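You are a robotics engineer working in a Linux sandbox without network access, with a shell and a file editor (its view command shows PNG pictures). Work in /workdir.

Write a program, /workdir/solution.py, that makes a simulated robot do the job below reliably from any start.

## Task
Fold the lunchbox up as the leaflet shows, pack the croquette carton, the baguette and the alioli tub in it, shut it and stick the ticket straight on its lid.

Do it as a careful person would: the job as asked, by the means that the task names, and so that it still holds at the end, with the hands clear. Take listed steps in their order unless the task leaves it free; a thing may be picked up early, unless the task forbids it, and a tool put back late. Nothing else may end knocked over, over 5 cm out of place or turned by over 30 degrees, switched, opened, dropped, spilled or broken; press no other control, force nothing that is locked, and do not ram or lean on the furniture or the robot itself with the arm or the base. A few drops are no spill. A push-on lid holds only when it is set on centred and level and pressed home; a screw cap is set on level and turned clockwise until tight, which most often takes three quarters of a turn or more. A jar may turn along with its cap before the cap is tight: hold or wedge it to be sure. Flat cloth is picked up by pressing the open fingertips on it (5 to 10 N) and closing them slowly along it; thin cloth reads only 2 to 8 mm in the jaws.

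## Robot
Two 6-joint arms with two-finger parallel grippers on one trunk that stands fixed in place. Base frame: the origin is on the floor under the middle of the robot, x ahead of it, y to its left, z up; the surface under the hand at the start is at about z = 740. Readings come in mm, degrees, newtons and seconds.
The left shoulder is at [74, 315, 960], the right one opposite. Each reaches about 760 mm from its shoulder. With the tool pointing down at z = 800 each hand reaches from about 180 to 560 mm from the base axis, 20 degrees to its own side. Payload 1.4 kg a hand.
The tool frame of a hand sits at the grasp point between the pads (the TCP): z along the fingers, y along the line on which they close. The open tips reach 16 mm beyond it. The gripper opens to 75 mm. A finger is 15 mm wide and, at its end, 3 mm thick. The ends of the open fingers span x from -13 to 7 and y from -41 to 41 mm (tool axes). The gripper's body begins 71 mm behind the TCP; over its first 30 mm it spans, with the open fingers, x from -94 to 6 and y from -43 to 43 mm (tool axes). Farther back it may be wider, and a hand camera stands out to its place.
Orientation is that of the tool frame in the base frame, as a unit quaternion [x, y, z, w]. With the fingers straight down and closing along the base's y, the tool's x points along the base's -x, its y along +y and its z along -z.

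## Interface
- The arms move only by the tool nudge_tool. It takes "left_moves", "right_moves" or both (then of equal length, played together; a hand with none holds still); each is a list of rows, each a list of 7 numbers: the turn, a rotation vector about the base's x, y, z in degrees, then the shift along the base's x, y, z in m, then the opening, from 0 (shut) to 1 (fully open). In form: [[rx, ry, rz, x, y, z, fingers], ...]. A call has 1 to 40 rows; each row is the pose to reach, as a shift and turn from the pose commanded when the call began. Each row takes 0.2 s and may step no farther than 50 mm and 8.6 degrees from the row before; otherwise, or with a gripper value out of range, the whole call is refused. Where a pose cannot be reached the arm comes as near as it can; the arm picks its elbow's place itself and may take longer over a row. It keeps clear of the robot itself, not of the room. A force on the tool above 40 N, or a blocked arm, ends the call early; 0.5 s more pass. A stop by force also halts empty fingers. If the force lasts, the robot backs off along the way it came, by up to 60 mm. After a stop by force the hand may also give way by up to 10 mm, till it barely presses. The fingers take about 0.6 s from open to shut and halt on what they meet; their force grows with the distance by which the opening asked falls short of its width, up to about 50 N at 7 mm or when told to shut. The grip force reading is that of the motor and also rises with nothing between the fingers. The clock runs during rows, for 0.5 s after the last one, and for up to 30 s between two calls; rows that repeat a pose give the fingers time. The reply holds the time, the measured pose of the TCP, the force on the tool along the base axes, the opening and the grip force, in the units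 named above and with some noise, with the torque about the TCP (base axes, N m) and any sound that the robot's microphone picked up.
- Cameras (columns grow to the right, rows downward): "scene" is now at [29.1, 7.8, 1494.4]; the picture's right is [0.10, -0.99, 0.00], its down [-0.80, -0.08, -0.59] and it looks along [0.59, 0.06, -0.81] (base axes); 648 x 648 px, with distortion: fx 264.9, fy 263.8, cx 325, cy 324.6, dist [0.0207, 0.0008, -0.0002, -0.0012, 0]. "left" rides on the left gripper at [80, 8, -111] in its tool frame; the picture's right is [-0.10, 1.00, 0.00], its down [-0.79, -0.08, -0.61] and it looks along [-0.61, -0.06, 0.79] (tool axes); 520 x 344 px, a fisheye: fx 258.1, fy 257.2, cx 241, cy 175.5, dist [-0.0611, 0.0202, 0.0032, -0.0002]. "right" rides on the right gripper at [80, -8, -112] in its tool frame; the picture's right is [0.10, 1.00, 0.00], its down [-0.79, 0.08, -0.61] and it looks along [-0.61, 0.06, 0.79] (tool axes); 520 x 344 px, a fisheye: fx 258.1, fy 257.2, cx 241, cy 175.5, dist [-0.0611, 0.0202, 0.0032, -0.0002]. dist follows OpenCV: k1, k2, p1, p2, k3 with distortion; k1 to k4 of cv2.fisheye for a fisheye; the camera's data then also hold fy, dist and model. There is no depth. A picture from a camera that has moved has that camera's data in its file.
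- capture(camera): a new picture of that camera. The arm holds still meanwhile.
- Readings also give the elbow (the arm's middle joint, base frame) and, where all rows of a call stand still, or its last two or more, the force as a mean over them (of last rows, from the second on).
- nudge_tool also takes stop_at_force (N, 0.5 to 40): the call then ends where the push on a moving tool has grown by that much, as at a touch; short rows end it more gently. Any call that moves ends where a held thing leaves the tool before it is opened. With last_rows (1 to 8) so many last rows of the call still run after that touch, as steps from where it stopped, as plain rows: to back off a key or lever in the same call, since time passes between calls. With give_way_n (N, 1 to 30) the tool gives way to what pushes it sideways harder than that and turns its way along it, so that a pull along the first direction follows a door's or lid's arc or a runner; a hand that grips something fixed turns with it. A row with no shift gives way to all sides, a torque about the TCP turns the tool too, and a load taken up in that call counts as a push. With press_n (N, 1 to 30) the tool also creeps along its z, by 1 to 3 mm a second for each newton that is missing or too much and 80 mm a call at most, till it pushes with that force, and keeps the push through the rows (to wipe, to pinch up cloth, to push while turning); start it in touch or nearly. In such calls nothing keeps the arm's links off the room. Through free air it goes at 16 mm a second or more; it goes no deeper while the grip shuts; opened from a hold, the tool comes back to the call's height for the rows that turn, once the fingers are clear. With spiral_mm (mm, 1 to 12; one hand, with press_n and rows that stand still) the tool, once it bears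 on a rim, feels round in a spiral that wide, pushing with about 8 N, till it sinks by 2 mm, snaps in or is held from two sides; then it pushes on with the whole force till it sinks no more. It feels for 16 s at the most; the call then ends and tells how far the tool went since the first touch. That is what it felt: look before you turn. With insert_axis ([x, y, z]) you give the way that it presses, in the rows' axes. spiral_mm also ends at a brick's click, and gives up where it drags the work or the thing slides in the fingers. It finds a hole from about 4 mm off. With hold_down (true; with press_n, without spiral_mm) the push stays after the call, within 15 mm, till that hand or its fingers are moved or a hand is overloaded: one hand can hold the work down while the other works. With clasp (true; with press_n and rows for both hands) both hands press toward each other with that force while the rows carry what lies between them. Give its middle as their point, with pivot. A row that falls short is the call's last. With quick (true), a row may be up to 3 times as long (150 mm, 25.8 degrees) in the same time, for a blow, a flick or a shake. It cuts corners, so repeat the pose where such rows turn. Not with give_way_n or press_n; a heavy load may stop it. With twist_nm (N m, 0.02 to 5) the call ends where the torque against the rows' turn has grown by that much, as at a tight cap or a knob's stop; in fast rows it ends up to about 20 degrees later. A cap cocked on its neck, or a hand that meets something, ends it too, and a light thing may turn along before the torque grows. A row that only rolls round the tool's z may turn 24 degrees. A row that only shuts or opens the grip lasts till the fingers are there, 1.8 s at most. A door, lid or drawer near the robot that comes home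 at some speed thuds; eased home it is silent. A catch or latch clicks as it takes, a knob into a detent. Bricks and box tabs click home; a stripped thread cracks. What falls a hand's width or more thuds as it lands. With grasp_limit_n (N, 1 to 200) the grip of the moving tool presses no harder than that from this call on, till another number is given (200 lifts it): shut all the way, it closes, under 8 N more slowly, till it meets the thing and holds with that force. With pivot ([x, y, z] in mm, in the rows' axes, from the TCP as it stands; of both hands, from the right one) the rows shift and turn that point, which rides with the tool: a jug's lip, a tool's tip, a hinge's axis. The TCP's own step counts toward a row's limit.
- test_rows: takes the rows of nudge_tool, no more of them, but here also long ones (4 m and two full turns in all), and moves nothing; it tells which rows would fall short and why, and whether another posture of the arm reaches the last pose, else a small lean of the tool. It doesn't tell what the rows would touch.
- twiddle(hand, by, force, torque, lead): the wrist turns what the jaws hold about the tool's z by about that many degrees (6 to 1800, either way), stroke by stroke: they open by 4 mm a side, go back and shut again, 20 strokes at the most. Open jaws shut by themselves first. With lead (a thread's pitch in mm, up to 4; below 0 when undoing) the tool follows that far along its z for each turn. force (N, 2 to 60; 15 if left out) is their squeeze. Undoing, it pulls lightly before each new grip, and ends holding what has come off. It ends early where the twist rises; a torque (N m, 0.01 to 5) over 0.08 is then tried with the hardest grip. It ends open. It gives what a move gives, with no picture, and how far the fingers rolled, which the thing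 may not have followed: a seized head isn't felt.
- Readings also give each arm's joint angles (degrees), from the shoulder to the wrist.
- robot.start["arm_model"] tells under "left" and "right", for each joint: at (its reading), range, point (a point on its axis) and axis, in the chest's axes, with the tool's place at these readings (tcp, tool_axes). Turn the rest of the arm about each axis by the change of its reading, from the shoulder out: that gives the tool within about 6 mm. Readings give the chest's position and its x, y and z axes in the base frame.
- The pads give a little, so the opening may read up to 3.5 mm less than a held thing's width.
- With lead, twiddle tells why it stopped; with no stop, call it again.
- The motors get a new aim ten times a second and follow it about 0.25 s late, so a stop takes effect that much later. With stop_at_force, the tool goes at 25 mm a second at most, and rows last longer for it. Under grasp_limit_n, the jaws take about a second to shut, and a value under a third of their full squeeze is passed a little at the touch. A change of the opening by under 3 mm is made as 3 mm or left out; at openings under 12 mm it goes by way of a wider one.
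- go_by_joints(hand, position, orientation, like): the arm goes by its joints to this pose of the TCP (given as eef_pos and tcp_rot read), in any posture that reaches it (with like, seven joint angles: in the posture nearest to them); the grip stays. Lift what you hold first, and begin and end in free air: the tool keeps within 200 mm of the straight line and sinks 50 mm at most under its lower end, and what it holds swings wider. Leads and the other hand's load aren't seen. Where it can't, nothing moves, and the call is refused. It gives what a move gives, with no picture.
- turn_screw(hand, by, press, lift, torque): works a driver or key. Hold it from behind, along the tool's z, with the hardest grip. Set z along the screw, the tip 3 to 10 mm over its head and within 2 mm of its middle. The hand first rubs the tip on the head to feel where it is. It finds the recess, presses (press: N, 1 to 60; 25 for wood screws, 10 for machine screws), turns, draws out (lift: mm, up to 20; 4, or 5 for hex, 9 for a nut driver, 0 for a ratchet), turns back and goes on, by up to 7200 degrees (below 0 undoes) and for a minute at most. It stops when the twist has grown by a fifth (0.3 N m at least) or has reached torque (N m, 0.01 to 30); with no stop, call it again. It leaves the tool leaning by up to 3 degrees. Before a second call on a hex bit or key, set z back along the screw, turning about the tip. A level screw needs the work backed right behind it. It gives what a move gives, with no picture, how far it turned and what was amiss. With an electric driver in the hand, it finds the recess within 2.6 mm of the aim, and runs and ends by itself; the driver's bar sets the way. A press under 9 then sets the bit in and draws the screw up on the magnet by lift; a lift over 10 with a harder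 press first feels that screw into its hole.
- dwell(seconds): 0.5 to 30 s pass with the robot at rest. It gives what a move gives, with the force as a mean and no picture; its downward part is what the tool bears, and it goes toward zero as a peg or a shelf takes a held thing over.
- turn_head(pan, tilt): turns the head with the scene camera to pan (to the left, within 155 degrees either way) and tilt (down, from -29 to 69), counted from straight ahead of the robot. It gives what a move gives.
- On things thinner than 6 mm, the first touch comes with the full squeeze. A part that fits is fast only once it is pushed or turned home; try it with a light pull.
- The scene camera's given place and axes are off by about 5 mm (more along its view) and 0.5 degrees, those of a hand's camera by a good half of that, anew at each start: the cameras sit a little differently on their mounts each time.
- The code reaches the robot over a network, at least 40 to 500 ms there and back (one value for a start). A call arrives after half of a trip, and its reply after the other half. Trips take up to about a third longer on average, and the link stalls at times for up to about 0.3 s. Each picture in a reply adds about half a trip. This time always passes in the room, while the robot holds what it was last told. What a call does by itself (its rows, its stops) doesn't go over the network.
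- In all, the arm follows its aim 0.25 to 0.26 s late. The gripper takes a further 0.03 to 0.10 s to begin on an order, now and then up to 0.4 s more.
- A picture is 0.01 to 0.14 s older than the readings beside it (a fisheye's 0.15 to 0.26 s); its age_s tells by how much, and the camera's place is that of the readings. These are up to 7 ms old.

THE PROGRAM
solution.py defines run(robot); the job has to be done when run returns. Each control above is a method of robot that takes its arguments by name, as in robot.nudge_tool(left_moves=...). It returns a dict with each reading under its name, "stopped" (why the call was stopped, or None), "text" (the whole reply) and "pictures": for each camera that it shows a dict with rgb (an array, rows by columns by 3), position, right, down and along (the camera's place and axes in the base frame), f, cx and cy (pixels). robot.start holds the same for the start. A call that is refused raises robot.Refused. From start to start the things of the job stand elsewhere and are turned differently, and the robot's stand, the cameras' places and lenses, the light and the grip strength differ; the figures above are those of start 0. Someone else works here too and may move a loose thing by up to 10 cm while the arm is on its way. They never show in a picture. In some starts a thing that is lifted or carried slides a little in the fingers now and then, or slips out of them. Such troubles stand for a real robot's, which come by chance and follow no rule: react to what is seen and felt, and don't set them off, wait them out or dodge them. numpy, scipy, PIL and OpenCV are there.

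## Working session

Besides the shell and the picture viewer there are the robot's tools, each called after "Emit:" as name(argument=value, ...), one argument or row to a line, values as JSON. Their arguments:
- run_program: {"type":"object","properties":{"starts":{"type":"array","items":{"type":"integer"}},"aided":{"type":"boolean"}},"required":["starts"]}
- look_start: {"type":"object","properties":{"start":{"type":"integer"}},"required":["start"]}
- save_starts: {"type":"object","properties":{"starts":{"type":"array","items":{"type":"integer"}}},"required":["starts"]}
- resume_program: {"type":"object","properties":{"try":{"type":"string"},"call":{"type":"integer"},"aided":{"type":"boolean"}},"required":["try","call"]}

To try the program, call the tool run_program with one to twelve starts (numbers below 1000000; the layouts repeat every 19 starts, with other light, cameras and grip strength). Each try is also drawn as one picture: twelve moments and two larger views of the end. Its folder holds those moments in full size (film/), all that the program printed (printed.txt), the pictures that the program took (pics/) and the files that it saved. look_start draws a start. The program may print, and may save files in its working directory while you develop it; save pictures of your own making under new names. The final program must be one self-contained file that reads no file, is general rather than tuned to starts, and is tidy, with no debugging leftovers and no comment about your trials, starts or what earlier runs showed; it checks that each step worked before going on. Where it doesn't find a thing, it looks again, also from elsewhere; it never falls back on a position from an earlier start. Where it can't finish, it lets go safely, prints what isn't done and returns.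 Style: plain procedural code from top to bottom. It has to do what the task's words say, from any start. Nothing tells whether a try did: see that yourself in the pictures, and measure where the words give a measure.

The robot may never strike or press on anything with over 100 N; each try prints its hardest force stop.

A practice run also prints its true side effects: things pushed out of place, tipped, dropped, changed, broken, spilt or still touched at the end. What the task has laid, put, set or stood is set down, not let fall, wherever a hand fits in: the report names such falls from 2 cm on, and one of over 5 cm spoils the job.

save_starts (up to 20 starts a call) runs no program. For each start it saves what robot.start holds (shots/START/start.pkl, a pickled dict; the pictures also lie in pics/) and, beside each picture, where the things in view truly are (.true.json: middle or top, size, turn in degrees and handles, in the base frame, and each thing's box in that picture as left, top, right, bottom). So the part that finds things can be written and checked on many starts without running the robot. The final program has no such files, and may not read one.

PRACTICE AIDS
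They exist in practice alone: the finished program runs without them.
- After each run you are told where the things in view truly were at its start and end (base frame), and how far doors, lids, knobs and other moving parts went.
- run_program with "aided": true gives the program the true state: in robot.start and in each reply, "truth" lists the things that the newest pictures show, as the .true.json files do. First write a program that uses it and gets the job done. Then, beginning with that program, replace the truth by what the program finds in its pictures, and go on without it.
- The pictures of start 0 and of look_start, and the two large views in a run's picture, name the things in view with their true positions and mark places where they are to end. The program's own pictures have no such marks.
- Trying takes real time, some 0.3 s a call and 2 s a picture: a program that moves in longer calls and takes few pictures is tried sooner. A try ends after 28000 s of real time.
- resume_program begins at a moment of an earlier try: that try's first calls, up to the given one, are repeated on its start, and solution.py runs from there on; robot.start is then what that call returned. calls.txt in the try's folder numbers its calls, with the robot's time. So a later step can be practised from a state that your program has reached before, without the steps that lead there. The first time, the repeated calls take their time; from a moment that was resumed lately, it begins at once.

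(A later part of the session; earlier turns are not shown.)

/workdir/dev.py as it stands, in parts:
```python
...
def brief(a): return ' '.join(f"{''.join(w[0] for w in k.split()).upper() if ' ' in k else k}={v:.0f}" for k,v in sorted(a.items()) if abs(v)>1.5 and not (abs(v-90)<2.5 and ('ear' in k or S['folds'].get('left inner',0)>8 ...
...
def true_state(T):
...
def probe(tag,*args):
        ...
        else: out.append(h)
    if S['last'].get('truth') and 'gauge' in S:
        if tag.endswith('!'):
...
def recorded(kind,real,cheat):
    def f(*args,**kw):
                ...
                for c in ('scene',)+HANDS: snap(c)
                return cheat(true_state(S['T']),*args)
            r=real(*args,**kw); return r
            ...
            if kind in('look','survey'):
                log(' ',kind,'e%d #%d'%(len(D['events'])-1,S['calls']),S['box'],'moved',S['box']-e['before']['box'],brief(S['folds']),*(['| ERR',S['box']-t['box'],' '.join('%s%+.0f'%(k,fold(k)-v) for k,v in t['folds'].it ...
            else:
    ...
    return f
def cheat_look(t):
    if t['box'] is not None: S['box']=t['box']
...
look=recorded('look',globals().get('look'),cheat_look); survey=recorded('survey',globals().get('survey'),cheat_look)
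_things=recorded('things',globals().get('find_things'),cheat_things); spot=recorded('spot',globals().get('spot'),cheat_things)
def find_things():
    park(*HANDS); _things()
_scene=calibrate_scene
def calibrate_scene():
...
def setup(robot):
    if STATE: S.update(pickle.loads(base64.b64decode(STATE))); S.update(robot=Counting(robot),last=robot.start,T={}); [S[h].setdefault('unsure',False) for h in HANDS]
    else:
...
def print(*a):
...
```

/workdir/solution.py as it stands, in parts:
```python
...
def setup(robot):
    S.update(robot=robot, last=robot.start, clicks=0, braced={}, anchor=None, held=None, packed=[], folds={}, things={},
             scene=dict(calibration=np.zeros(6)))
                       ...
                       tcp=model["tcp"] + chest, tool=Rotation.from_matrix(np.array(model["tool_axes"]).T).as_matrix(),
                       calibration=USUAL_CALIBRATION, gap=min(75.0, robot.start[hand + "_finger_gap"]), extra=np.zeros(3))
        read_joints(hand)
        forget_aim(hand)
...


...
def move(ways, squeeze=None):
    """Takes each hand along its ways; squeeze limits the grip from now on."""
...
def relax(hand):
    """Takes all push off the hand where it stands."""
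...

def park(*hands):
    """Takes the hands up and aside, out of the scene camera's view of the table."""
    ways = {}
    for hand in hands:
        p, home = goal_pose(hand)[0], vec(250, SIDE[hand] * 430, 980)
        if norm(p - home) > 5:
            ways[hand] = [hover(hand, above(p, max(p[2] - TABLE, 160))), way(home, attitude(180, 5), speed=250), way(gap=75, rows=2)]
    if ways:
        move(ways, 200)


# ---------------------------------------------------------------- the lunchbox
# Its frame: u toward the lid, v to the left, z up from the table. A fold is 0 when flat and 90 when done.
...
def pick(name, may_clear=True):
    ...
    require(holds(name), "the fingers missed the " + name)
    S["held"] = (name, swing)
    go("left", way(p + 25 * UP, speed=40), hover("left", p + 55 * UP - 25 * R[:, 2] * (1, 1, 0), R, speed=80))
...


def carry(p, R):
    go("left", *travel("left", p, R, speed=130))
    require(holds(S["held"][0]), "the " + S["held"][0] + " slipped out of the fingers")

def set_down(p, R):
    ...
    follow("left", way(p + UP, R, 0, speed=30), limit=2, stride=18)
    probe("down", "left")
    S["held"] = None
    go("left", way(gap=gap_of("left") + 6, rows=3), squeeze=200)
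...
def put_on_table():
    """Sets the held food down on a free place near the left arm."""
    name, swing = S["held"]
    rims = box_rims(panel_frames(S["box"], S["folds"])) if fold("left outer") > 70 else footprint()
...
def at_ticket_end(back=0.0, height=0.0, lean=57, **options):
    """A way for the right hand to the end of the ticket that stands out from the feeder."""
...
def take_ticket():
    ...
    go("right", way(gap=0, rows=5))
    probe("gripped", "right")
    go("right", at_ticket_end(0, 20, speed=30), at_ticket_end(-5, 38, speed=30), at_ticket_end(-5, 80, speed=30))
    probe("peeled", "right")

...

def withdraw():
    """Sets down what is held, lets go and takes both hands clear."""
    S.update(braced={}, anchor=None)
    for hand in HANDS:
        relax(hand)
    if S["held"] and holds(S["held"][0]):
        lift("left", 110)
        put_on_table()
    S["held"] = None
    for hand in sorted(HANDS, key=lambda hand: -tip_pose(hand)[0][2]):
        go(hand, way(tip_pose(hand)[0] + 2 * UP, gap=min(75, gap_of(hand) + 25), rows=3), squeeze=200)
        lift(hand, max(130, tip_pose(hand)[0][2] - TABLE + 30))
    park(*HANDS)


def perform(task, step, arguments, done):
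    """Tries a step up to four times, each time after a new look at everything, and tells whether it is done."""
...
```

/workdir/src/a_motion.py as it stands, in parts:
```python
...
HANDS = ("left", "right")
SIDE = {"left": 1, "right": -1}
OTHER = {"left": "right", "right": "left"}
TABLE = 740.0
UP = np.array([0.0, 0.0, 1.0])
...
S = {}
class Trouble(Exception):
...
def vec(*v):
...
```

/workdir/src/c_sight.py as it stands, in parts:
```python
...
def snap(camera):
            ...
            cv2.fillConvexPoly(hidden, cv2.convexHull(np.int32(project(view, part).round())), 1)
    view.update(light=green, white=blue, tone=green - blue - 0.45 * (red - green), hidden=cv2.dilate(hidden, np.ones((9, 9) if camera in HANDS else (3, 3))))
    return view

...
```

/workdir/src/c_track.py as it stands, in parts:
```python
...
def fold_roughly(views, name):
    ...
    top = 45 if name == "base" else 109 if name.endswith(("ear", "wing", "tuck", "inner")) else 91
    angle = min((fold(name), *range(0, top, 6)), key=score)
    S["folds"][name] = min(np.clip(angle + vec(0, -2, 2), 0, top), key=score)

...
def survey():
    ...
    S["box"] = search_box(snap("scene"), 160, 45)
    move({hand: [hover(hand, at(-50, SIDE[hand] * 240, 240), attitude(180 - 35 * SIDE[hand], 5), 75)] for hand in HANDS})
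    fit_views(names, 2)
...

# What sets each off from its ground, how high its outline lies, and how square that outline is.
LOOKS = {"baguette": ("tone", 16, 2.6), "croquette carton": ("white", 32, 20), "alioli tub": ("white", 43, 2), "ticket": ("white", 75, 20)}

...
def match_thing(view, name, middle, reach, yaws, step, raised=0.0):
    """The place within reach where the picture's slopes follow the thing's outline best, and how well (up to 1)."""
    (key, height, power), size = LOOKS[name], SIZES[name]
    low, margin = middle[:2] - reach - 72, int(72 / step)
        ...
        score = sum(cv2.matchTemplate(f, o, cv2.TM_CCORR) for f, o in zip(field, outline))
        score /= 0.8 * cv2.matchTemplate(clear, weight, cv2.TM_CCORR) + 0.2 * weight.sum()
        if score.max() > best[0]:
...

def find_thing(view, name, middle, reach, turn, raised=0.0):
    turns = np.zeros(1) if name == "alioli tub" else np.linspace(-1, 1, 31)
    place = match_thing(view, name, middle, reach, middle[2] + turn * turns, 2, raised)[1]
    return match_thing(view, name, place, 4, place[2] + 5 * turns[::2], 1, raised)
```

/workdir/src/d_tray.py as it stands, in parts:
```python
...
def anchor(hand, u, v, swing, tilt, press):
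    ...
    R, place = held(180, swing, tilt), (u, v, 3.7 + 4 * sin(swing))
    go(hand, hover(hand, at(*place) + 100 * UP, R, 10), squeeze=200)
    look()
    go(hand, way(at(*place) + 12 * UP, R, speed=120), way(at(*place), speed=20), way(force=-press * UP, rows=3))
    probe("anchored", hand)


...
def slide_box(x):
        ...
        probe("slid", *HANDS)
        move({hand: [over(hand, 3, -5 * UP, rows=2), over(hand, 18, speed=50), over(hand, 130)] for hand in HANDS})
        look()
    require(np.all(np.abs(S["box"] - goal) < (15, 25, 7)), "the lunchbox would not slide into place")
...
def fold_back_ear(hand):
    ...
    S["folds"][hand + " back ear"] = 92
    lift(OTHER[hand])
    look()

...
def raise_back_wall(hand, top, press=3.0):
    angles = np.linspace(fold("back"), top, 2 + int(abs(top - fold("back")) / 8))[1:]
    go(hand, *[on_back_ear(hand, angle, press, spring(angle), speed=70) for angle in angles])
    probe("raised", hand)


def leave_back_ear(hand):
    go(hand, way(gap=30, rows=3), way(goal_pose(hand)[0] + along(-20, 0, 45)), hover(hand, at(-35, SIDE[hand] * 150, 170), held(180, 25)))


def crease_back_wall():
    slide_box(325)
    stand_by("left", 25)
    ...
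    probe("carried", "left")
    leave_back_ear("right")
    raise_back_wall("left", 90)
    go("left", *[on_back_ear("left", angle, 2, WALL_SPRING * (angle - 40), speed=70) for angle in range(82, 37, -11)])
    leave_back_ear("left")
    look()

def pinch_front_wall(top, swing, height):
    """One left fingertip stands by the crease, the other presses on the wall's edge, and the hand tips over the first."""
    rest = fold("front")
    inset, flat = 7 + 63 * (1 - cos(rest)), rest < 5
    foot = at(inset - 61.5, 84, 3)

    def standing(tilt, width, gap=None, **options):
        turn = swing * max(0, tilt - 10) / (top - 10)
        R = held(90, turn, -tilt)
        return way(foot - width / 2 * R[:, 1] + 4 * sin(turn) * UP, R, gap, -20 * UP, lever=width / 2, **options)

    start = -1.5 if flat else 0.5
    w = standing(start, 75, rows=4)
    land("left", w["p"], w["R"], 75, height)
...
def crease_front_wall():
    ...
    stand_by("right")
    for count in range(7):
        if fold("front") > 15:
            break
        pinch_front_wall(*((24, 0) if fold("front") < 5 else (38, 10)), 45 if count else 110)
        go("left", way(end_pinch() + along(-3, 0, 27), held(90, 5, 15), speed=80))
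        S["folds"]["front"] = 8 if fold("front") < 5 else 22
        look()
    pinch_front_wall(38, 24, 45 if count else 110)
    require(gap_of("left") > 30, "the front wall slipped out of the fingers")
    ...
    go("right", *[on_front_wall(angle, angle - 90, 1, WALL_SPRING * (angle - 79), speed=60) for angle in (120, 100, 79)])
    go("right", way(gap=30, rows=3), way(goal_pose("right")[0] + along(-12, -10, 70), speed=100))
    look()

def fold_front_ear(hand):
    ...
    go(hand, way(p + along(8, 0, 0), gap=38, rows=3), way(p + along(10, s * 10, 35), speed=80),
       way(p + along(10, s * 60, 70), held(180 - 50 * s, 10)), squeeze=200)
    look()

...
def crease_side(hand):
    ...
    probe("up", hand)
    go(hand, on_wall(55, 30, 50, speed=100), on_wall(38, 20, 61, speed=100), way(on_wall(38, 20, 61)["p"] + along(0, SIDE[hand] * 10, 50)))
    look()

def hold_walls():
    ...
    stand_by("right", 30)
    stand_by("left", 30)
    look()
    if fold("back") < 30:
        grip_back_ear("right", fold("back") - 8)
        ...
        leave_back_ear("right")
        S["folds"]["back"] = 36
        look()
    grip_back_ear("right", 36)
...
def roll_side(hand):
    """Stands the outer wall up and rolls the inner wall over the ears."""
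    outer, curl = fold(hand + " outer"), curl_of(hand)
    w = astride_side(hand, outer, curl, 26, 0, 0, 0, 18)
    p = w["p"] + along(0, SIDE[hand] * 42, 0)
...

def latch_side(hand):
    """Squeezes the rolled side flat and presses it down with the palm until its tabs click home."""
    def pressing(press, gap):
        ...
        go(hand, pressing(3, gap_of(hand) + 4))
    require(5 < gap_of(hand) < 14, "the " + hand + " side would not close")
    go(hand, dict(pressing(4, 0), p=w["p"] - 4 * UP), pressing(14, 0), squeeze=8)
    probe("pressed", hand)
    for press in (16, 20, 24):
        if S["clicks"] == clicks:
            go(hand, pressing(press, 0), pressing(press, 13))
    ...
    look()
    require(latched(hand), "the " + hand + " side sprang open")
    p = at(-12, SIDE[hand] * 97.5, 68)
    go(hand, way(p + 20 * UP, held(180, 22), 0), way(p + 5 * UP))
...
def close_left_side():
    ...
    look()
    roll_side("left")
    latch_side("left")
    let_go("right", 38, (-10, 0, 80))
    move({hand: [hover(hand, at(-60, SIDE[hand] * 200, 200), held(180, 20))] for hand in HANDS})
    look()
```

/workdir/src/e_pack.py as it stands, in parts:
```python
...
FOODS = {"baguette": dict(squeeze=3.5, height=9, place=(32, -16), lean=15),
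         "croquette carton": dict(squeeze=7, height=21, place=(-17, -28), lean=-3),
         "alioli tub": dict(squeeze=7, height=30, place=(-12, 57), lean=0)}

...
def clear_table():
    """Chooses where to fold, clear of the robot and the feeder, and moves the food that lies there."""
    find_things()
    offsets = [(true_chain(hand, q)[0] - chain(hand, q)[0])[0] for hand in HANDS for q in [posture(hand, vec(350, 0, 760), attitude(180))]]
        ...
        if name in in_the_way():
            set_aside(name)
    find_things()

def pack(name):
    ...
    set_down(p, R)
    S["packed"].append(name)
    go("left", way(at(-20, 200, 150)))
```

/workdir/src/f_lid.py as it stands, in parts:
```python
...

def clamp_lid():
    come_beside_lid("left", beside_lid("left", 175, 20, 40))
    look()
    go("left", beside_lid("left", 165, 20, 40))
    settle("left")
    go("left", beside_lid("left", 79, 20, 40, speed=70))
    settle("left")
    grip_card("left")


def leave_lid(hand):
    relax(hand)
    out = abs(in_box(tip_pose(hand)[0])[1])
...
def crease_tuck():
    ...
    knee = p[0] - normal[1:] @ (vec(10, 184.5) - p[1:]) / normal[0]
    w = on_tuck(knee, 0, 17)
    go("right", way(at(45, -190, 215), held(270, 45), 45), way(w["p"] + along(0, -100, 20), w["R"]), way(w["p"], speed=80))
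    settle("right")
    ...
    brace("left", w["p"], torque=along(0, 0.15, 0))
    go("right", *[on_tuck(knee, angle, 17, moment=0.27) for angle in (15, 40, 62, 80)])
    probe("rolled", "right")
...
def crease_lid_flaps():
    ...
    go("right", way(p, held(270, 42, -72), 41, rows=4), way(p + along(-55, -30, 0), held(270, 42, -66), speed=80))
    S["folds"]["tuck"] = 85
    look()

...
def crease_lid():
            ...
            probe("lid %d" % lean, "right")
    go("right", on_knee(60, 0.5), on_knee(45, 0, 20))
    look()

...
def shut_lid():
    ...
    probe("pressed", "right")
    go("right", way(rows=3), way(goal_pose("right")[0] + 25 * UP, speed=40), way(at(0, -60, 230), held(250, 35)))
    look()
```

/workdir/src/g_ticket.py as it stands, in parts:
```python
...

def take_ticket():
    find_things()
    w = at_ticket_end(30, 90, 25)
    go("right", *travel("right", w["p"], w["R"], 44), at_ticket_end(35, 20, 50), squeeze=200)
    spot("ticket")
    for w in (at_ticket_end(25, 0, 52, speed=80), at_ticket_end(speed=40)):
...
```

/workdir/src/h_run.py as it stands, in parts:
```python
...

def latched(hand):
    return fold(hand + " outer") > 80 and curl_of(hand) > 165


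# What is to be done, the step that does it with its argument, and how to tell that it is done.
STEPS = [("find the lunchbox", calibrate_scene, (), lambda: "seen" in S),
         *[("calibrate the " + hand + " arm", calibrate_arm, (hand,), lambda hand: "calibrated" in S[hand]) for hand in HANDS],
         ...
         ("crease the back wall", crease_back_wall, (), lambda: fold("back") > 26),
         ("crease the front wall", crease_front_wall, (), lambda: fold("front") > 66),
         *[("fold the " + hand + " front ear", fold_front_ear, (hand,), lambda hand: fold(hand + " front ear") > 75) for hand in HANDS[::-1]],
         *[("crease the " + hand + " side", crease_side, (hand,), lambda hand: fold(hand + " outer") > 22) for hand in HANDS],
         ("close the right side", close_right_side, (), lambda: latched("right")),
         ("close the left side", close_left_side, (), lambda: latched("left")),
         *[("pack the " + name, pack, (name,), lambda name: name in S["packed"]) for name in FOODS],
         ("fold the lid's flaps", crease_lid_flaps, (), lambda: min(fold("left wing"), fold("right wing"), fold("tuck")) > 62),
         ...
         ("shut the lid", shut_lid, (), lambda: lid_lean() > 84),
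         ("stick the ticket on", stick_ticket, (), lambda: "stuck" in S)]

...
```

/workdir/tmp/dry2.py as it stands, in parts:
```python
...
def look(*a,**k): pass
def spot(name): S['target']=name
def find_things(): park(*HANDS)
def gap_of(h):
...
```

```bash
cd /workdir && sed -i 's/"baguette": ("tone", 16, 2.6)/"baguette": ("tone", 10, 2.6)/' src/c_track.py && cat > tmp/t9.py <<'E'
exec(open('/workdir/tmp/h.py').read())
D=load('081_5'); rows=[]
def sc(i,c=None,z=3):
    e=enter(D,i); v=snap('scene'); c=at(0,0,30) if c is None else c
    im=cv2.resize(v['rgb'],None,fx=z,fy=z,interpolation=cv2.INTER_CUBIC)
    return cv2.getRectSubPix(im,(520,344),tuple(map(float,project(v,c[None])[0]*z)))
def hc(i,h): enter(D,i); return snap(h)['rgb'][::-1,::-1]
sheet([[sc(15),sc(20),sc(23)],[sc(29,vec(604,-301,815)),sc(32,vec(604,-301,815)),sc(31)],[hc(31,'left'),sc(32),hc(32,'left')]])
E
OMP_NUM_THREADS=1 python3 tmp/t9.py
```

```text
(no output)
```

View /workdir/tmp/a.png

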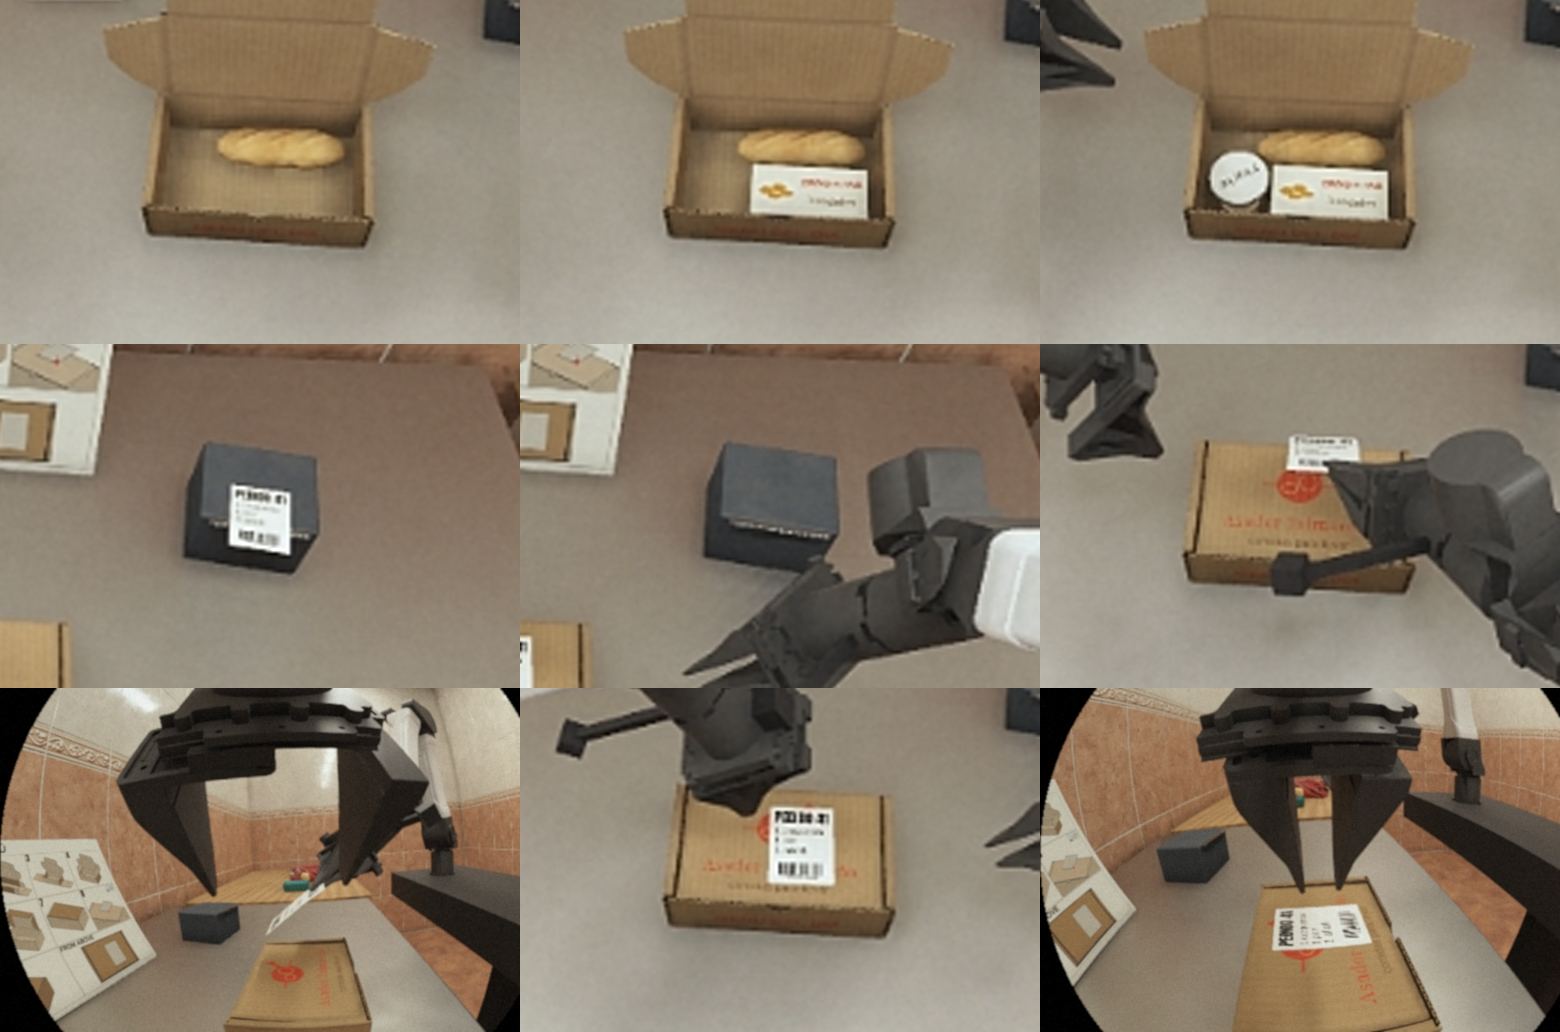

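```bash
cd /workdir && cat > tmp/t9.py <<'E'
exec(open('/workdir/tmp/h.py').read())
D=load('081_5')
def err(p,t,n): d=p-t; d[2]=wrapped(d[2],180)*(n!='alioli tub'); return d
for i,n in zip((14,19,22),FOODS):
    e=enter(D,i); t=e['truth']['things'][n]; z=e['truth']['more'][n]
    p,R=tip_pose('left'); swing=S['held'][1]; cam=heading(cross(UP,R[:,1]))
    bottom=p-grasp_pose(n,vec(0,0,0),cam,swing)[0]; m=vec(*bottom[:2],cam)
    print(n,'expected-true',err(m,t,n),bottom[2]-TABLE+SIZES[n][2]/2-z[0],'tilt',z[1])
    for c in ('left','scene'):
        v=snap(c); s,q=find_thing(v,n,m,24,12,bottom[2]-TABLE); print('   ',c,'%.2f'%s,err(q,t,n))
for i in (15,19,20,22,23):
    e=enter(D,i); v=snap('scene')
    for n in FOODS:
        m=vec(*at(*FOODS[n]['place'],0)[:2],S['box'][2]+90); s,q=find_thing(v,n,m,24,12,3)
        print(i,n,'%.2f'%s,err(q,e['truth']['things'].get(n,q*0),n))
for i in (31,):
    e=enter(D,i); v=snap('scene'); p=tip_pose('right')[0]
    for a in (25,32,38,45):
        R=rot(along(0,-a,0)); w=dict(v,pose=(p+R@(v['pose'][0]-p),R@v['pose'][1]))
        s,q=find_thing(w,'ticket',vec(*(p+along(26,0,0))[:2],S['box'][2]),20,25,p[2]-TABLE-75); print(a,'%.2f'%s,(above(q,0)-p)@turned(S['box'][2]),q[2]-S['box'][2])
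for i in (28,29,32):
    e=enter(D,i); v=snap('scene'); s,q=find_thing(v,'ticket',S['box'],70,40,-10); print(i,'%.2f'%s,in_box(above(q,0)),q[2]-S['box'][2])
    print('   feeder',find_thing(v,'ticket',vec(500,-330,0),320,90))
E
OMP_NUM_THREADS=1 python3 tmp/t9.py
```

```text
baguette expected-true [ 1.2  1.5 -1.1] 1.7690577194701973 tilt 0
    left 0.54 [ 3.2 -0.5  0.9]
    scene 0.68 [ 1.2 -0.5 -3.1]
croquette carton expected-true [ 1.9  1.  -0.5] -1.2840255455565739 tilt 0
    left 0.57 [ 0.9 -2.  -1.7]
    scene 0.45 [1.9 2.  2.2]
alioli tub expected-true [ 1.3 -1.5 -0. ] -1.0209217200099374 tilt 0
    left 0.74 [ 1.3 -3.5 -0. ]
    scene 0.06 [-26.7 -17.5  -0. ]
15 baguette 0.53 [-4.3 -0.8 -0.4]
15 croquette carton 0.75 [-274.4 -257.6   -2.9]
15 alioli tub 0.61 [ -92.2 -336.     0. ]
19 baguette 0.55 [-4.3  1.2 -0.3]
19 croquette carton 0.75 [   2.5 -244.9   -1. ]
19 alioli tub 0.56 [ -93.2 -335.     0. ]
20 baguette 0.51 [ 1.7  2.6 -8.3]
20 croquette carton 0.99 [-1.2  0.4 -0.2]
20 alioli tub 0.67 [ -91.9 -326.8    0. ]
22 baguette 0.53 [1.7 0.6 6.3]
22 croquette carton 0.99 [-1.2  0.4 -0.2]
22 alioli tub 0.62 [  -7.3 -155.6   -0. ]
23 baguette 0.55 [2.9 2.5 6.2]
23 croquette carton 0.99 [-0.9 -0.3 -1.1]
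23 alioli tub 0.99 [-0.3  1.8 -0. ]
25 0.66 [   2.     0.4 -157.3] 6.666666666666665
32 0.80 [  17.     3.1 -157.3] -1.6666666666666663
38 0.76 [  13.     3.2 -157.3] -1.6666666666666663
45 0.68 [  44.     1.7 -157.3] -0.33333333333333326
28 0.56 [-27.9 -59.1   0. ] -0.33333333333333326
   feeder (np.float32(0.72259444), array([708., -68.,  87.]))
29 0.46 [-24.9 -58.6   0. ] 2.333333333333333
   feeder (np.float32(0.97641957), array([ 603. , -300. ,   -8.3]))
32 0.95 [ -0.3 -18.    0. ] 0.33333333333333326
   feeder (np.float32(0.9738471), array([400. , -20. ,   1.7]))
```

```bash
cd /workdir; ls runs/081_start5; grep -l -i "someone\|was moved" runs/*/*.txt | head; grep -h -i "left the tool" runs/*/log.txt | head -5; grep -h "moved \[" runs/07[2-9]*/log.txt | python3 -c "
import sys,re
for l in sys.stdin:
    m=[float(x) for x in re.search(r'moved \[(.*?)\]',l).group(1).split()]
    if max(map(abs,m))>14: print(l[:110].rstrip())"
```

```text
calls.txt
ckpt_10.pkl
ckpt_11.pkl
ckpt_12.pkl
ckpt_13.pkl
ckpt_14.pkl
ckpt_15.pkl
ckpt_16.pkl
ckpt_17.pkl
ckpt_18.pkl
ckpt_19.pkl
ckpt_20.pkl
data.pkl
film
film.png
log.txt
pics
printed.txt
solution.py
    >> #373 stopped in row 3 (left hand): the held thing left the tool; the commanded pose is now the 
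    >> #93 stopped in row 6 (left hand): the held thing left the tool; the commanded pose is now the 
    >> #200 stopped in row 3 (left hand): the held thing left the tool; the commanded pose is now the 
    >> #312 stopped in row 3 (left hand): the held thing left the tool; the commanded pose is now the 
    >> #227 stopped in row 4 (left hand): the held thing left the tool; the commanded pose is now the 
  survey e30 #456 [399.6  22.   -3.4] moved [-1.5 22.  -1.2] back=89 front=72 LT=4 RFE=87 RT=5 0.2s
  survey e33 #494 [402.8  27.   -2.5] moved [ 3.8 23.6 -0.9] back=42 front=92 LT=4 RFE=87 RT=5 0.2s
  look e12 #215 [358.3 -21.8 -18. ] moved [ 30.6 -21.8 -18. ]  0.2s
  look e14 #229 [342.6  -9.5 -10.8] moved [ 15.   -9.5 -10.8]  0.2s
  look e5 #120 [305.7 -12.7   6.4] moved [-23.2 -12.7   6.4]  0.2s
  look e5 #124 [349.3   6.2  -9.7] moved [23.1  6.2 -9.7]  0.2s
  look e24 #315 [384.7  -2.    1.1] moved [-14.5  -2.    1.1] back=27 LBE=84 RBE=84 0.2s
  survey e30 #457 [436.1   5.2   3.4] moved [21.4  7.7  7. ] back=90 front=70 LBE=94 LFE=87 LT=4 RFE=87 RI=67
  survey e32 #492 [485.9  40.8  22.2] moved [49.8 35.6 18.8] back=89 front=90 LFE=67 LT=4 RFE=87 RI=67 RO=51 R
  look e34 #522 [467.   22.2   8.2] moved [66.1 22.2  8.2] back=42 front=64 LFE=97 LT=4 RFE=81 RI=62 RO=46 RT=
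  look e5 #62 [347.2   6.7  -8.3] moved [21.   6.7 -8.3]  0.2s
  look e32 #404 [440.9  67.9   0.4] moved [40.4 57.  -0.4] back=36 front=55 LFE=78 RBE=87 RFE=69 RI=13 RO=10 R
  look e33 #421 [393.8  22.9  -0.7] moved [-5.6 22.9 -0.7] back=28 front=74 LBE=95 LFE=86 RBE=87 RFE=86 RI=20
  look e12 #152 [362.5 -20.7 -13.8] moved [ 34.9 -20.7 -13.8]  0.2s
  look e5 #57 [305.7 -14.3   7.6] moved [-23.2 -14.3   7.6]  0.2s
  survey e17 #240 [396.8 -12.6  -7.8] moved [-15.3  -9.9  -5.9] back=38 base=17 front=63 0.2s
  look e55 #746 [374.6 -10.    2.9] moved [-24.9  -4.9  -3.9] LI=86 LT=93 LW=3 lid=-2 RI=96 RT=83 RW=19 0.2s
  look e26 #349 [463.3  54.3  -0.8] moved [64.5 45.2 -0.9] back=89 front=56 LFE=79 RFE=84 RI=-3 RO=67 RT=22 0.
  look e29 #388 [522.5  79.3  -0.3] moved [61.1 25.1 -0.2] back=89 front=57 LBE=86 LFE=67 RFE=86 RO=81 RT=6 0.
  look e30 #405 [424.   16.6  11.3] moved [23.2 16.6 11.3] back=34 front=74 LFE=67 RFE=82 RI=23 RO=81 RT=6 0.2
```

```bash
cd /workdir && cat > tmp/t9.py <<'E'
exec(open('/workdir/tmp/h.py').read())
n='baguette'; V=[]
for r in '073_1 074_13 074_0 073_2 074_16 081_5'.split():
    D=load(r); k=0; j=0
    for i,e in enumerate(D['events']):
        t=e['truth']['things'].get(n)
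        if t is None or e['kind']!='things' or e['step'] not in(14,15): continue
        enter(D,i); inside=norm(in_box(above(t,0)))<100
        if inside: k+=1
        else: j+=1
        if (k if inside else j)==1: V.append((r,inside,snap('scene'),vec(*at(*FOODS[n]['place'],0)[:2],S['box'][2]+90),t))
for a,b,h in ((1,0,10),(1,0.15,12),(1,0.4,14),(0,1,16)):
    LOOKS[n]=('k',h,2.6); print(a,b)
    for r,inside,v,m,t in V:
        v['k']=a*v['tone']+b*v['light']; s,p=find_thing(v,n,m,20,12,3); d=p-t; d[2]=wrapped(d[2],180)
        print('  %s %.2f'%(r,s),d if inside else '-',end='')
    print()
E
OMP_NUM_THREADS=1 python3 tmp/t9.py
```

```text
1 0
  074_16 0.05 -  074_16 0.63 [-2.5  2.3 -1.8]  081_5 0.09 -  081_5 0.53 [-4.3 -0.8 -0.4]
1 0.15
  074_16 0.13 -  074_16 0.77 [-2.5  0.3 -0.7]  081_5 0.14 -  081_5 0.71 [-3.3  1.2 -1.4]
1 0.4
  074_16 0.26 -  074_16 0.88 [-1.5  0.3 -0. ]  081_5 0.29 -  081_5 0.88 [-2.3  1.2 -0. ]
0 1
  074_16 0.38 -  074_16 0.93 [-0.5 -0.7  0.8]  081_5 0.43 -  081_5 0.94 [-2.3  1.2 -0. ]
```

```bash
cd /workdir && cat > tmp/t9.py <<'E'
exec(open('/workdir/tmp/h.py').read())
n='baguette'; R={}
for s in range(19):
    d=enter_start(s); v=snap('scene'); t=vec(*d[n]['centre'][:2],d[n]['yaw'])
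    for b in (0,0.1,0.2):
        LOOKS[n]=('k',10,2.6); v['k']=v['tone']+b*v['light']
        s1,p=find_thing(v,n,t,12,6)
        w=dict(v,hidden=v['hidden'].copy()); cv2.circle(w['hidden'],tuple(project(v,above(t,10)[None])[0].round().astype(int).tolist()),26,1,-1)
        s2,q=find_thing(w,n,vec(500,290,0),320,90); R.setdefault(b,[]).append((s1,s2))
for b,r in R.items(): r=(100*np.array(r)).astype(int); print(b,np.sort(r[:,0]),np.sort(r[:,1])[-6:])
E
OMP_NUM_THREADS=1 python3 tmp/t9.py
```

```text
0 [ 0 38 54 58 59 76 76 77 79 80 80 80 82 82 83 85 87 88 88] [36 37 37 38 44 45]
0.1 [ 0 37 57 60 64 77 77 80 81 83 83 83 84 85 86 87 89 89 90] [34 34 37 37 41 45]
0.2 [ 0 37 60 61 70 77 78 83 83 83 85 86 87 87 89 89 90 91 91] [37 39 40 43 43 47]
```

```bash
cd /workdir && cp -r src tmp/src_081 && cat > tmp/e1.py <<'E'
exec(open('/workdir/tmp/ed.py').read())
rep('''    view.update(light=green, white=blue, tone=green - blue - 0.45 * (red - green), hidden=cv2.dilate(hidden, np.ones((9, 9) if camera in HANDS else (3, 3))))
    return view''','''    tone, margin = green - blue - 0.45 * (red - green), 9 if camera in HANDS else 3
    return dict(view, light=green, white=blue, tone=tone, crust=tone + 0.15 * green, hidden=cv2.dilate(hidden, np.ones((margin, margin))))''')
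rep('''# What sets each off from its ground, how high its outline lies, and how square that outline is.
LOOKS = {"baguette": ("tone", 10, 2.6), "croquette carton": ("white", 32, 20), "alioli tub": ("white", 43, 2), "ticket": ("white", 75, 20)}''',
'''# What sets each off from its ground, how high its outline lies, how square that outline is, and how well it has to match.
LOOKS = {"baguette": ("crust", 11, 2.6, 0.55), "croquette carton": ("white", 32, 20, 0.84), "alioli tub": ("white", 43, 2, 0.84),
         "ticket": ("white", 75, 20, 0.84)}''')
rep('''best, and how well (up to 1)."""
    (key, height, power), size''','''best, and how well (over 1 is good)."""
    (key, height, power, least), size''')
rep('score /= 0.8 * cv2.matchTemplate(clear, weight, cv2.TM_CCORR) + 0.2 * weight.sum()','score /= least * (0.8 * cv2.matchTemplate(clear, weight, cv2.TM_CCORR) + 0.2 * weight.sum())')
sub('find_thing','''
def find_thing(view, name, middle, reach, turn, raised=0.0):
    turns = np.zeros(1) if name == "alioli tub" else np.linspace(-1, 1, 31)
    place = match_thing(view, name, middle, reach, middle[2] + turn * turns, 2, raised)[1]
    score, place = match_thing(view, name, place, 4, place[2] + 5 * turns[::2], 1, raised)
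    probe("match", view["camera"][0], name[:3], "%.2f" % score, place)
    return score, place


def note_thing(name, place):
    if name == "ticket":
        place = vec(*place[:2], wrapped(place[2], 180))
        S["things"]["feeder"] = place + 43 * vec(cos(place[2]), sin(place[2]), 0)
    S["things"][name] = place


def find_things(*names):
    """Looks for the things from the head; for one that is not seen, a hand goes to look from other places."""
    park(*HANDS)
    view = snap("scene")
    for name in names:
        hand = "right" if name == "ticket" else "left"
        middle = vec(500, 300 * SIDE[hand], 0)
        score, place = find_thing(view, name, middle, 320, 90)
        for x, y in ((330, 230), (330, 450), (520, 400), (520, 180), (400, 0)):
            if score > 1:
                break
            lookout = vec(x, y * SIDE[hand], 0)
            go(hand, hover(hand, above(lookout, 240), attitude(180, -10)), way(rows=3))
            score, place = find_thing(snap("scene"), name, (middle + lookout) / 2, 320, 90)
            if score <= 1:
                score, place = find_thing(snap(hand), name, lookout + (60, 0, 0), 160, 90)
        require(score > 1, "the " + name + " was not found")
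        note_thing(name, place)


def spot(hand, name):
    """Looks at the thing once more from close by, just before the hand takes it."""
    before = S["things"][name]
    take(S["robot"].dwell(seconds=0.5))
    for camera in (hand, "scene"):
        score, place = find_thing(snap(camera), name, before, 20, 12)
        if score > 1 and norm(place - before) < 16:
            return note_thing(name, place)
        if score > 0.6 and norm(place - before) < 8:
            return None
    raise Trouble("the " + name + " has moved")
''')
rep('''        find_things()
        plan =''','''        find_things(name, *others_on_table(name))
        plan =''')
rep('''lies there."""
    find_things()''','''lies there."""
    find_things(*LOOKS)''')
rep('''            set_aside(name)
    find_things()''','''            set_aside(name)
    find_things(*FOODS)''')
rep('''def take_ticket():
    find_things()''','''def take_ticket():
    find_things("ticket")''')
rep('    spot(name)\n','    spot("left", name)\n',2)
rep('spot("ticket")','spot("right", "ticket")')
rep('place=(-17, -28)','place=(-17, -30)'); rep('place=(-12, 57)','place=(-12, 59)')
rep('''    S["packed"].append(name)
    go("left", way(at(-20, 200, 150)))
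''','''    go("left", way(at(-20, 200, 150)))
    look()


def is_packed(name):
    place = vec(*at(*FOODS[name]["place"], 0)[:2], S["box"][2] + 90)
    if name not in S["packed"] and find_thing(snap("scene"), name, place, 24, 15, 3)[0] > 1:
        S["packed"].append(name)
    return name in S["packed"]
''')
rep('lambda name: name in S["packed"])','is_packed)')

# ---- looks with names
rep('''10), squeeze=200)
    look()
    go(hand, way(at(*place) + 12 * UP, R, speed=120), way(at(*place), speed=20), way(force=-press * UP, rows=3))
''','''10), squeeze=200)
    look()
    go(hand, way(at(*place) + 12 * UP, R, speed=120), way(at(*place), speed=20), way(force=-press * UP, rows=3))
    S["folds"].pop("base", None)
''')
sub('look','''
def look(*names, leeway=25):
    """Sees where the lunchbox is and how far the named panels are folded. Half folded, it may tip back unless it is held down."""
    before = S["box"]
    tipping = fold("back") > 15 and fold("right outer") < 80 and all(S[hand]["force"][2] > -4 for hand in HANDS)
    fit_views(("base",) * tipping + names, 1)
    require(norm(S["box"] - before) < leeway, "the lunchbox has moved")
''')
rep('tipping + names','int(tipping) + names')
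rep('''over(hand, 130)] for hand in HANDS})
        look()''','''over(hand, 130)] for hand in HANDS})
        look(leeway=120)''')
rep('''    lift(OTHER[hand])
    look()''','''    lift(OTHER[hand])
    look(hand + " back ear", leeway=120)''')
rep('''    leave_back_ear("left")
    look()''','''    leave_back_ear("left")
    look("back")''')
rep('''    for count in range(7):
        if fold("front") > 15:
            break
        pinch_front_wall(*((24, 0) if fold("front") < 5 else (38, 10)), 45 if count else 110)
        go("left", way(end_pinch() + along(-3, 0, 27), held(90, 5, 15), speed=80))
        S["folds"]["front"] = 8 if fold("front") < 5 else 22
        look()
''','''    rest = fold("front")
    for count in range(7):
        if rest > 15:
            break
        pinch_front_wall(*((24, 0) if rest < 5 else (38, 10)), 45 if count else 110)
        if gap_of("left") > 54:
            S["folds"]["front"] = rest = 8 if rest < 5 else 20
        go("left", way(end_pinch() + along(-3, 0, 27), held(90, 5, 15), speed=80))
        look()
        S["folds"]["front"] = rest
''')
rep('''along(-12, -10, 70), speed=100))
    look()''','''along(-12, -10, 70), speed=100))
    look("front")''')
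rep('''held(180 - 50 * s, 10)), squeeze=200)
    look()''','''held(180 - 50 * s, 10)), squeeze=200)
    look(hand + " front ear", "front")''')
rep('''along(0, SIDE[hand] * 10, 50)))
    look()''','''along(0, SIDE[hand] * 10, 50)))
    look(hand + " outer", hand + " top")''')
rep('''    stand_by("left", 30)
    look()
    if fold("back")''','''    stand_by("left", 30)
    look("back", "front")
    if fold("back")''')
rep('''        S["folds"]["back"] = 36
        look()''','''        S["folds"]["back"] = 36
        look("back")''')
rep('''    rest = fold("front")
    w = on_front_ear(rest, height=10, speed=60)
    go("left", hover("left", w["p"] + along(-20, 0, 95), w["R"], 30), way(w["p"] + along(-10, 0, 55), w["R"]))
    look()
''','''    w = on_front_ear(fold("front"), height=10)
    go("left", hover("left", w["p"] + along(-20, 0, 95), w["R"], 30), way(w["p"] + along(-10, 0, 55), w["R"]))
    look("front")
    rest = fold("front")
''')
rep('''spring(angle), speed=70) for angle in angles])
''','''spring(angle), speed=70) for angle in angles])
    S["folds"].pop("base", None)
''')
rep('''    leave_back_ear("right")
    look()


def astride''','''    leave_back_ear("right")


def astride''')
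rep('''over the ears."""
    outer, curl''','''over the ears."""
    look(hand + " outer", hand + " top", hand + " inner")
    outer, curl''')
rep('''    look()
    require(latched(hand)''','''    look(hand + " outer", hand + " inner")
    require(latched(hand)''')
rep('''held(180, 25)))
    look()


def let_go''','''held(180, 25)))
    look(hand + " outer")


def let_go''')
sub('close_right_side','''
def close_side(hand):
    """Rolls and latches a side, up to three times while the other hand keeps its hold."""
    for _ in range(3):
        roll_side(hand)
        if latch_side(hand):
            return
        print("the " + hand + " side sprang open")
        stand_by(hand, 30)


def close_right_side():
    hold_walls()
    close_side("right")
''')
rep('''    look()
    roll_side("left")
    latch_side("left")
''','''    close_side("left")
''')
rep('''    require(5 < gap_of(hand) < 14, "the " + hand + " side would not close")
    go(hand, dict(pressing(4, 0), p=w["p"] - 4 * UP), pressing(14, 0), squeeze=8)
    probe("pressed", hand)
    for press in (16, 20, 24):
        if S["clicks"] == clicks:''','''    flat = 5 < gap_of(hand) < 14
    if flat:
        go(hand, dict(pressing(4, 0), p=w["p"] - 4 * UP), pressing(14, 0), squeeze=8)
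    probe("pressed", hand)
    for press in (16, 20, 24):
        if flat and S["clicks"] == clicks:''')
rep('''    require(latched(hand), "the " + hand + " side sprang open")
''','''    if not latched(hand):
        return False
''')
rep('''    look(hand + " outer")


def let_go''','''    look(hand + " outer")
    return latched(hand)


def let_go''')
sub('latched','')
rep('''def latch_side(hand):
    """Squeezes the rolled side flat and presses it down with the palm until its tabs click home."""''','''def latched(hand):
    return fold(hand + " outer") > 74 and curl_of(hand) > 145


def latch_side(hand):
    """Squeezes the rolled side flat, presses it down with the palm until its tabs click home, and tells whether it holds."""''')
rep('fold("front") > 66','fold("front") > 60')
rep('fold(hand + " outer") > 22','fold(hand + " outer") + curl_of(hand) / 3 > 22')

# ---- lid
rep('''175, 20, 40))
    look()''','''175, 20, 40))
    look("lid")''')
rep('''    leave_lid(hand)
    look()''','''    leave_lid(hand)
    look(hand + " wing")''')
rep('''    w = on_tuck(knee, 0, 17)
''','''    rest = min(fold("tuck"), 70)
    w = on_tuck(knee, rest, 17)
''')
rep('for angle in (15, 40, 62, 80)]','for angle in (15, 40, 62, 80) if angle > rest]')
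rep('''    clamp_lid()
    fold_wing("right")
    crease_tuck()
    leave_lid("left")
    fold_wing("left")
''','''    clamp_lid()
    for _ in range(2):
        if fold("right wing") < 68:
            fold_wing("right")
    crease_tuck()
    leave_lid("left")
    for _ in range(2):
        if fold("left wing") < 68:
            fold_wing("left")
''')
rep('''    S["folds"]["tuck"] = 85
    look()''','''    S["folds"]["tuck"] = 85
    look("lid", "tuck", "left wing", "right wing")''')
rep('''on_knee(45, 0, 20))
    look()''','''on_knee(45, 0, 20))
    look("lid")''')
rep('''held(250, 35)))
    look()''','''held(250, 35)))
    look("lid")''')
rep('''    angle = min((fold(name), *range(0, top, 6)), key=score)
    S["folds"][name] = min(np.clip(angle + vec(0, -2, 2), 0, top), key=score)''','''    bottom = -18 if name == "lid" else 0
    angle = min((fold(name), *range(bottom, top, 6)), key=score)
    S["folds"][name] = min(np.clip(angle + vec(0, -2, 2), bottom, top), key=score)''')

# ---- ticket
sub('stick_ticket','''
def ticket_in_hand():
    """How far the ticket that droops from the right hand lies to the side of the fingertips, and how far it is turned."""
    view, p, level = snap("scene"), tip_pose("right")[0], rot(along(0, -34, 0))
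    require(find_thing(view, "ticket", S["things"]["ticket"], 20, 15)[0] < 1, "the ticket did not come off the feeder")
    view["pose"] = (p + level @ (view["pose"][0] - p), level @ view["pose"][1])
    score, place = find_thing(view, "ticket", vec(*(p + along(20, 0, 0))[:2], S["box"][2]), 16, 25, p[2] - TABLE - 75)
    turn = place[2] - S["box"][2]
    return ((above(place, 0) - p) @ turned(place[2])[:, 1], turn) if score > 0.75 else (0, 0)


def stick_ticket():
    take_ticket()
    go("left", *travel("left", at(5, 120, 190), held(100, 50), 75), squeeze=200)
    go("right", way(at(-15, -20, 160), held(90, -22, 57), speed=120))
    look()
    aside, turn = ticket_in_hand()
    v = -20 - aside
    for height, u in ((130, -18), (112, -18), (100, -18), (90, -20), (80, -22), (73, -23)):
        go("right", way(at(u, v, height), held(90 - turn, -22, 57), speed=30))
        settle("right")
        probe("lower", "right")
    go("left", way(at(22, 10, 130), held(90, 30), 22))
    dab(22, 5)
    go("right", way(goal_pose("right")[0] + along(2, 0, 6), gap=15, rows=3), way(at(-32, v, 79), speed=25), way(at(-50, v - 10, 79), speed=25))
    probe("back", "right")
    go("right", way(at(-45, -170, 150), held(130, -10, 30)))
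    for u in (2, -18, -24):
        end_dab()
        dab(u, 6)
    end_dab()
    go("left", way(at(0, 30, 130)), way(at(-20, 120, 170)))
    look("lid")


def is_stuck():
    score, place = find_thing(snap("scene"), "ticket", S["box"], 60, 30, -10)
    return score > 1 and abs(place[2] - S["box"][2]) < 10
''')
rep('lambda: "stuck" in S)','is_stuck)')
# ---- dev
rep('def cheat_look(t):','def cheat_look(t,*a):')
rep("return cheat(true_state(S['T']),*args)","return cheat(true_state(S['T']),*args)")
rep("""_things=recorded('things',globals().get('find_things'),cheat_things); spot=recorded('spot',globals().get('spot'),cheat_things)
def find_things():
    park(*HANDS); _things()
""","""find_things=recorded('things',find_things,cheat_things); spot=recorded('spot',spot,cheat_things)
ticket_in_hand=recorded('inhand',ticket_in_hand,None)
""")
rep("    if S['last'].get('truth') and 'gauge' in S:","    if tag=='share': S['share']=args[0]; return\n    if S['last'].get('truth') and 'gauge' in S and tag!='match':")
rep("S['box'],'moved',S['box']-e['before']['box'],brief(S['folds'])","S['box'],'moved',S['box']-e['before']['box'],'q%.2f'%S.get('share',0),brief(S['folds'])")
E
python3 tmp/e1.py && python3 mk.py && OMP_NUM_THREADS=1 timeout 570 python3 tmp/mock.py 9 | cut -c1-200 | tail
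```

```text
#115 make room: the alioli tub has moved
#572 crease the right side: a place is out of reach
#585 close the right side: a place is out of reach
#591 close the right side: a place is out of reach
#597 close the right side: a place is out of reach
#603 close the right side: a place is out of reach
#603 Not done: close the right side, close the left side, pack the baguette, pack the croquette carton, pack the alioli tub, fold the lid's flaps, crease the lid, shut the lid, stick the ticket on
#609 The hands could not be taken clear: a place is out of reach
9 725.8
```

```bash
cd /workdir && cat > tmp/e2.py <<'E'
exec(open('/workdir/tmp/ed.py').read())
rep('anchor=None, held=None, ','anchor=None, ')
rep('extra=np.zeros(3))\n        read_joints','extra=np.zeros(3), load=None)\n        read_joints')
rep('S["held"] = (name, swing)','S["left"].update(load=name, swing=swing)')
rep('require(holds(S["held"][0]), "the " + S["held"][0] + " slipped out of the fingers")','require(holds(S["left"]["load"]), "the " + S["left"]["load"] + " slipped out of the fingers")')
rep('''    probe("down", "left")
    S["held"] = None''','''    probe("down", "left")
    S["left"]["load"] = None''')
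rep('name, swing = S["held"]','name, swing = S["left"]["load"], S["left"]["swing"]')
sub('park','''
def park(*hands):
    """Takes the hands up and aside, out of the scene camera's view of the table, and opens those that are empty."""
    ways = {}
    for hand in hands:
        p, home = goal_pose(hand)[0], vec(250, SIDE[hand] * 430, 980)
        if norm(p - home) > 5:
            ways[hand] = [hover(hand, above(p, max(p[2] - TABLE, 160))), way(home, attitude(180, 5), speed=250),
                          dict(way(gap=None if S[hand]["load"] else 75, rows=2), free=True)]
    if ways:
        move(ways, 200)
''')
rep('attitude(180 - 35 * SIDE[hand], 5), 75)]','attitude(180 - 35 * SIDE[hand], 5))]')
sub('withdraw','''
def withdraw():
    """Sets held food down, lets go of the lunchbox and takes both hands clear."""
    S.update(braced={}, anchor=None)
    for hand in HANDS:
        relax(hand)
    if S["left"]["load"] and holds(S["left"]["load"]):
        lift("left", 110)
        put_on_table()
    S["left"]["load"] = None
    for hand in sorted(HANDS, key=lambda hand: -tip_pose(hand)[0][2]):
        if not S[hand]["load"]:
            go(hand, way(tip_pose(hand)[0] + 2 * UP, gap=min(75, gap_of(hand) + 25), rows=3), squeeze=200)
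        lift(hand, max(130, tip_pose(hand)[0][2] - TABLE + 30))
    park(*HANDS)
''')
rep('''    find_things("ticket")
''','''    find_things("ticket")
    require(norm((S["things"]["ticket"] - S["box"])[:2]) > 130, "the ticket is no longer on its feeder")
''')
rep('''    probe("gripped", "right")
    go("right", at_ticket_end(0, 20''','''    probe("gripped", "right")
    S["right"]["load"] = "ticket"
    go("right", at_ticket_end(0, 20''')
rep('''    require(find_thing(view, "ticket", S["things"]["ticket"], 20, 15)[0] < 1, "the ticket did not come off the feeder")
''','''    if find_thing(view, "ticket", S["things"]["ticket"], 20, 15)[0] > 1:
        S["right"]["load"] = None
        raise Trouble("the ticket did not come off the feeder")
''')
rep('''    take_ticket()
    go("left"''','''    if not S["right"]["load"]:
        take_ticket()
    go("left"''')
rep('''    dab(22, 5)
''','''    dab(22, 5)
    S["right"]["load"] = None
''')
rep("[S[h].setdefault('unsure',False) for h in HANDS]","[S[h].setdefault('load',None) for h in HANDS]; S.setdefault('seen',(S['box'],dict(S['folds'])))")
E
python3 tmp/e2.py && python3 mk.py --cheat look,survey,things,spot && OMP_NUM_THREADS=1 timeout 570 python3 tmp/mock.py 9 | cut -c1-200 | tail; python3 mk.py --cached --trouble 2; python3 -m pyflakes solution.py 2>&1 | head -5
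```

```text
#517 crease the front wall: a place is out of reach
#628 close the right side: a place is out of reach
#645 close the left side: a place is out of reach
#820 fold the lid's flaps: a place is out of reach
#862 shut the lid: a place is out of reach
9 1091.2000000000007
python3.13: No module named pyflakes
```

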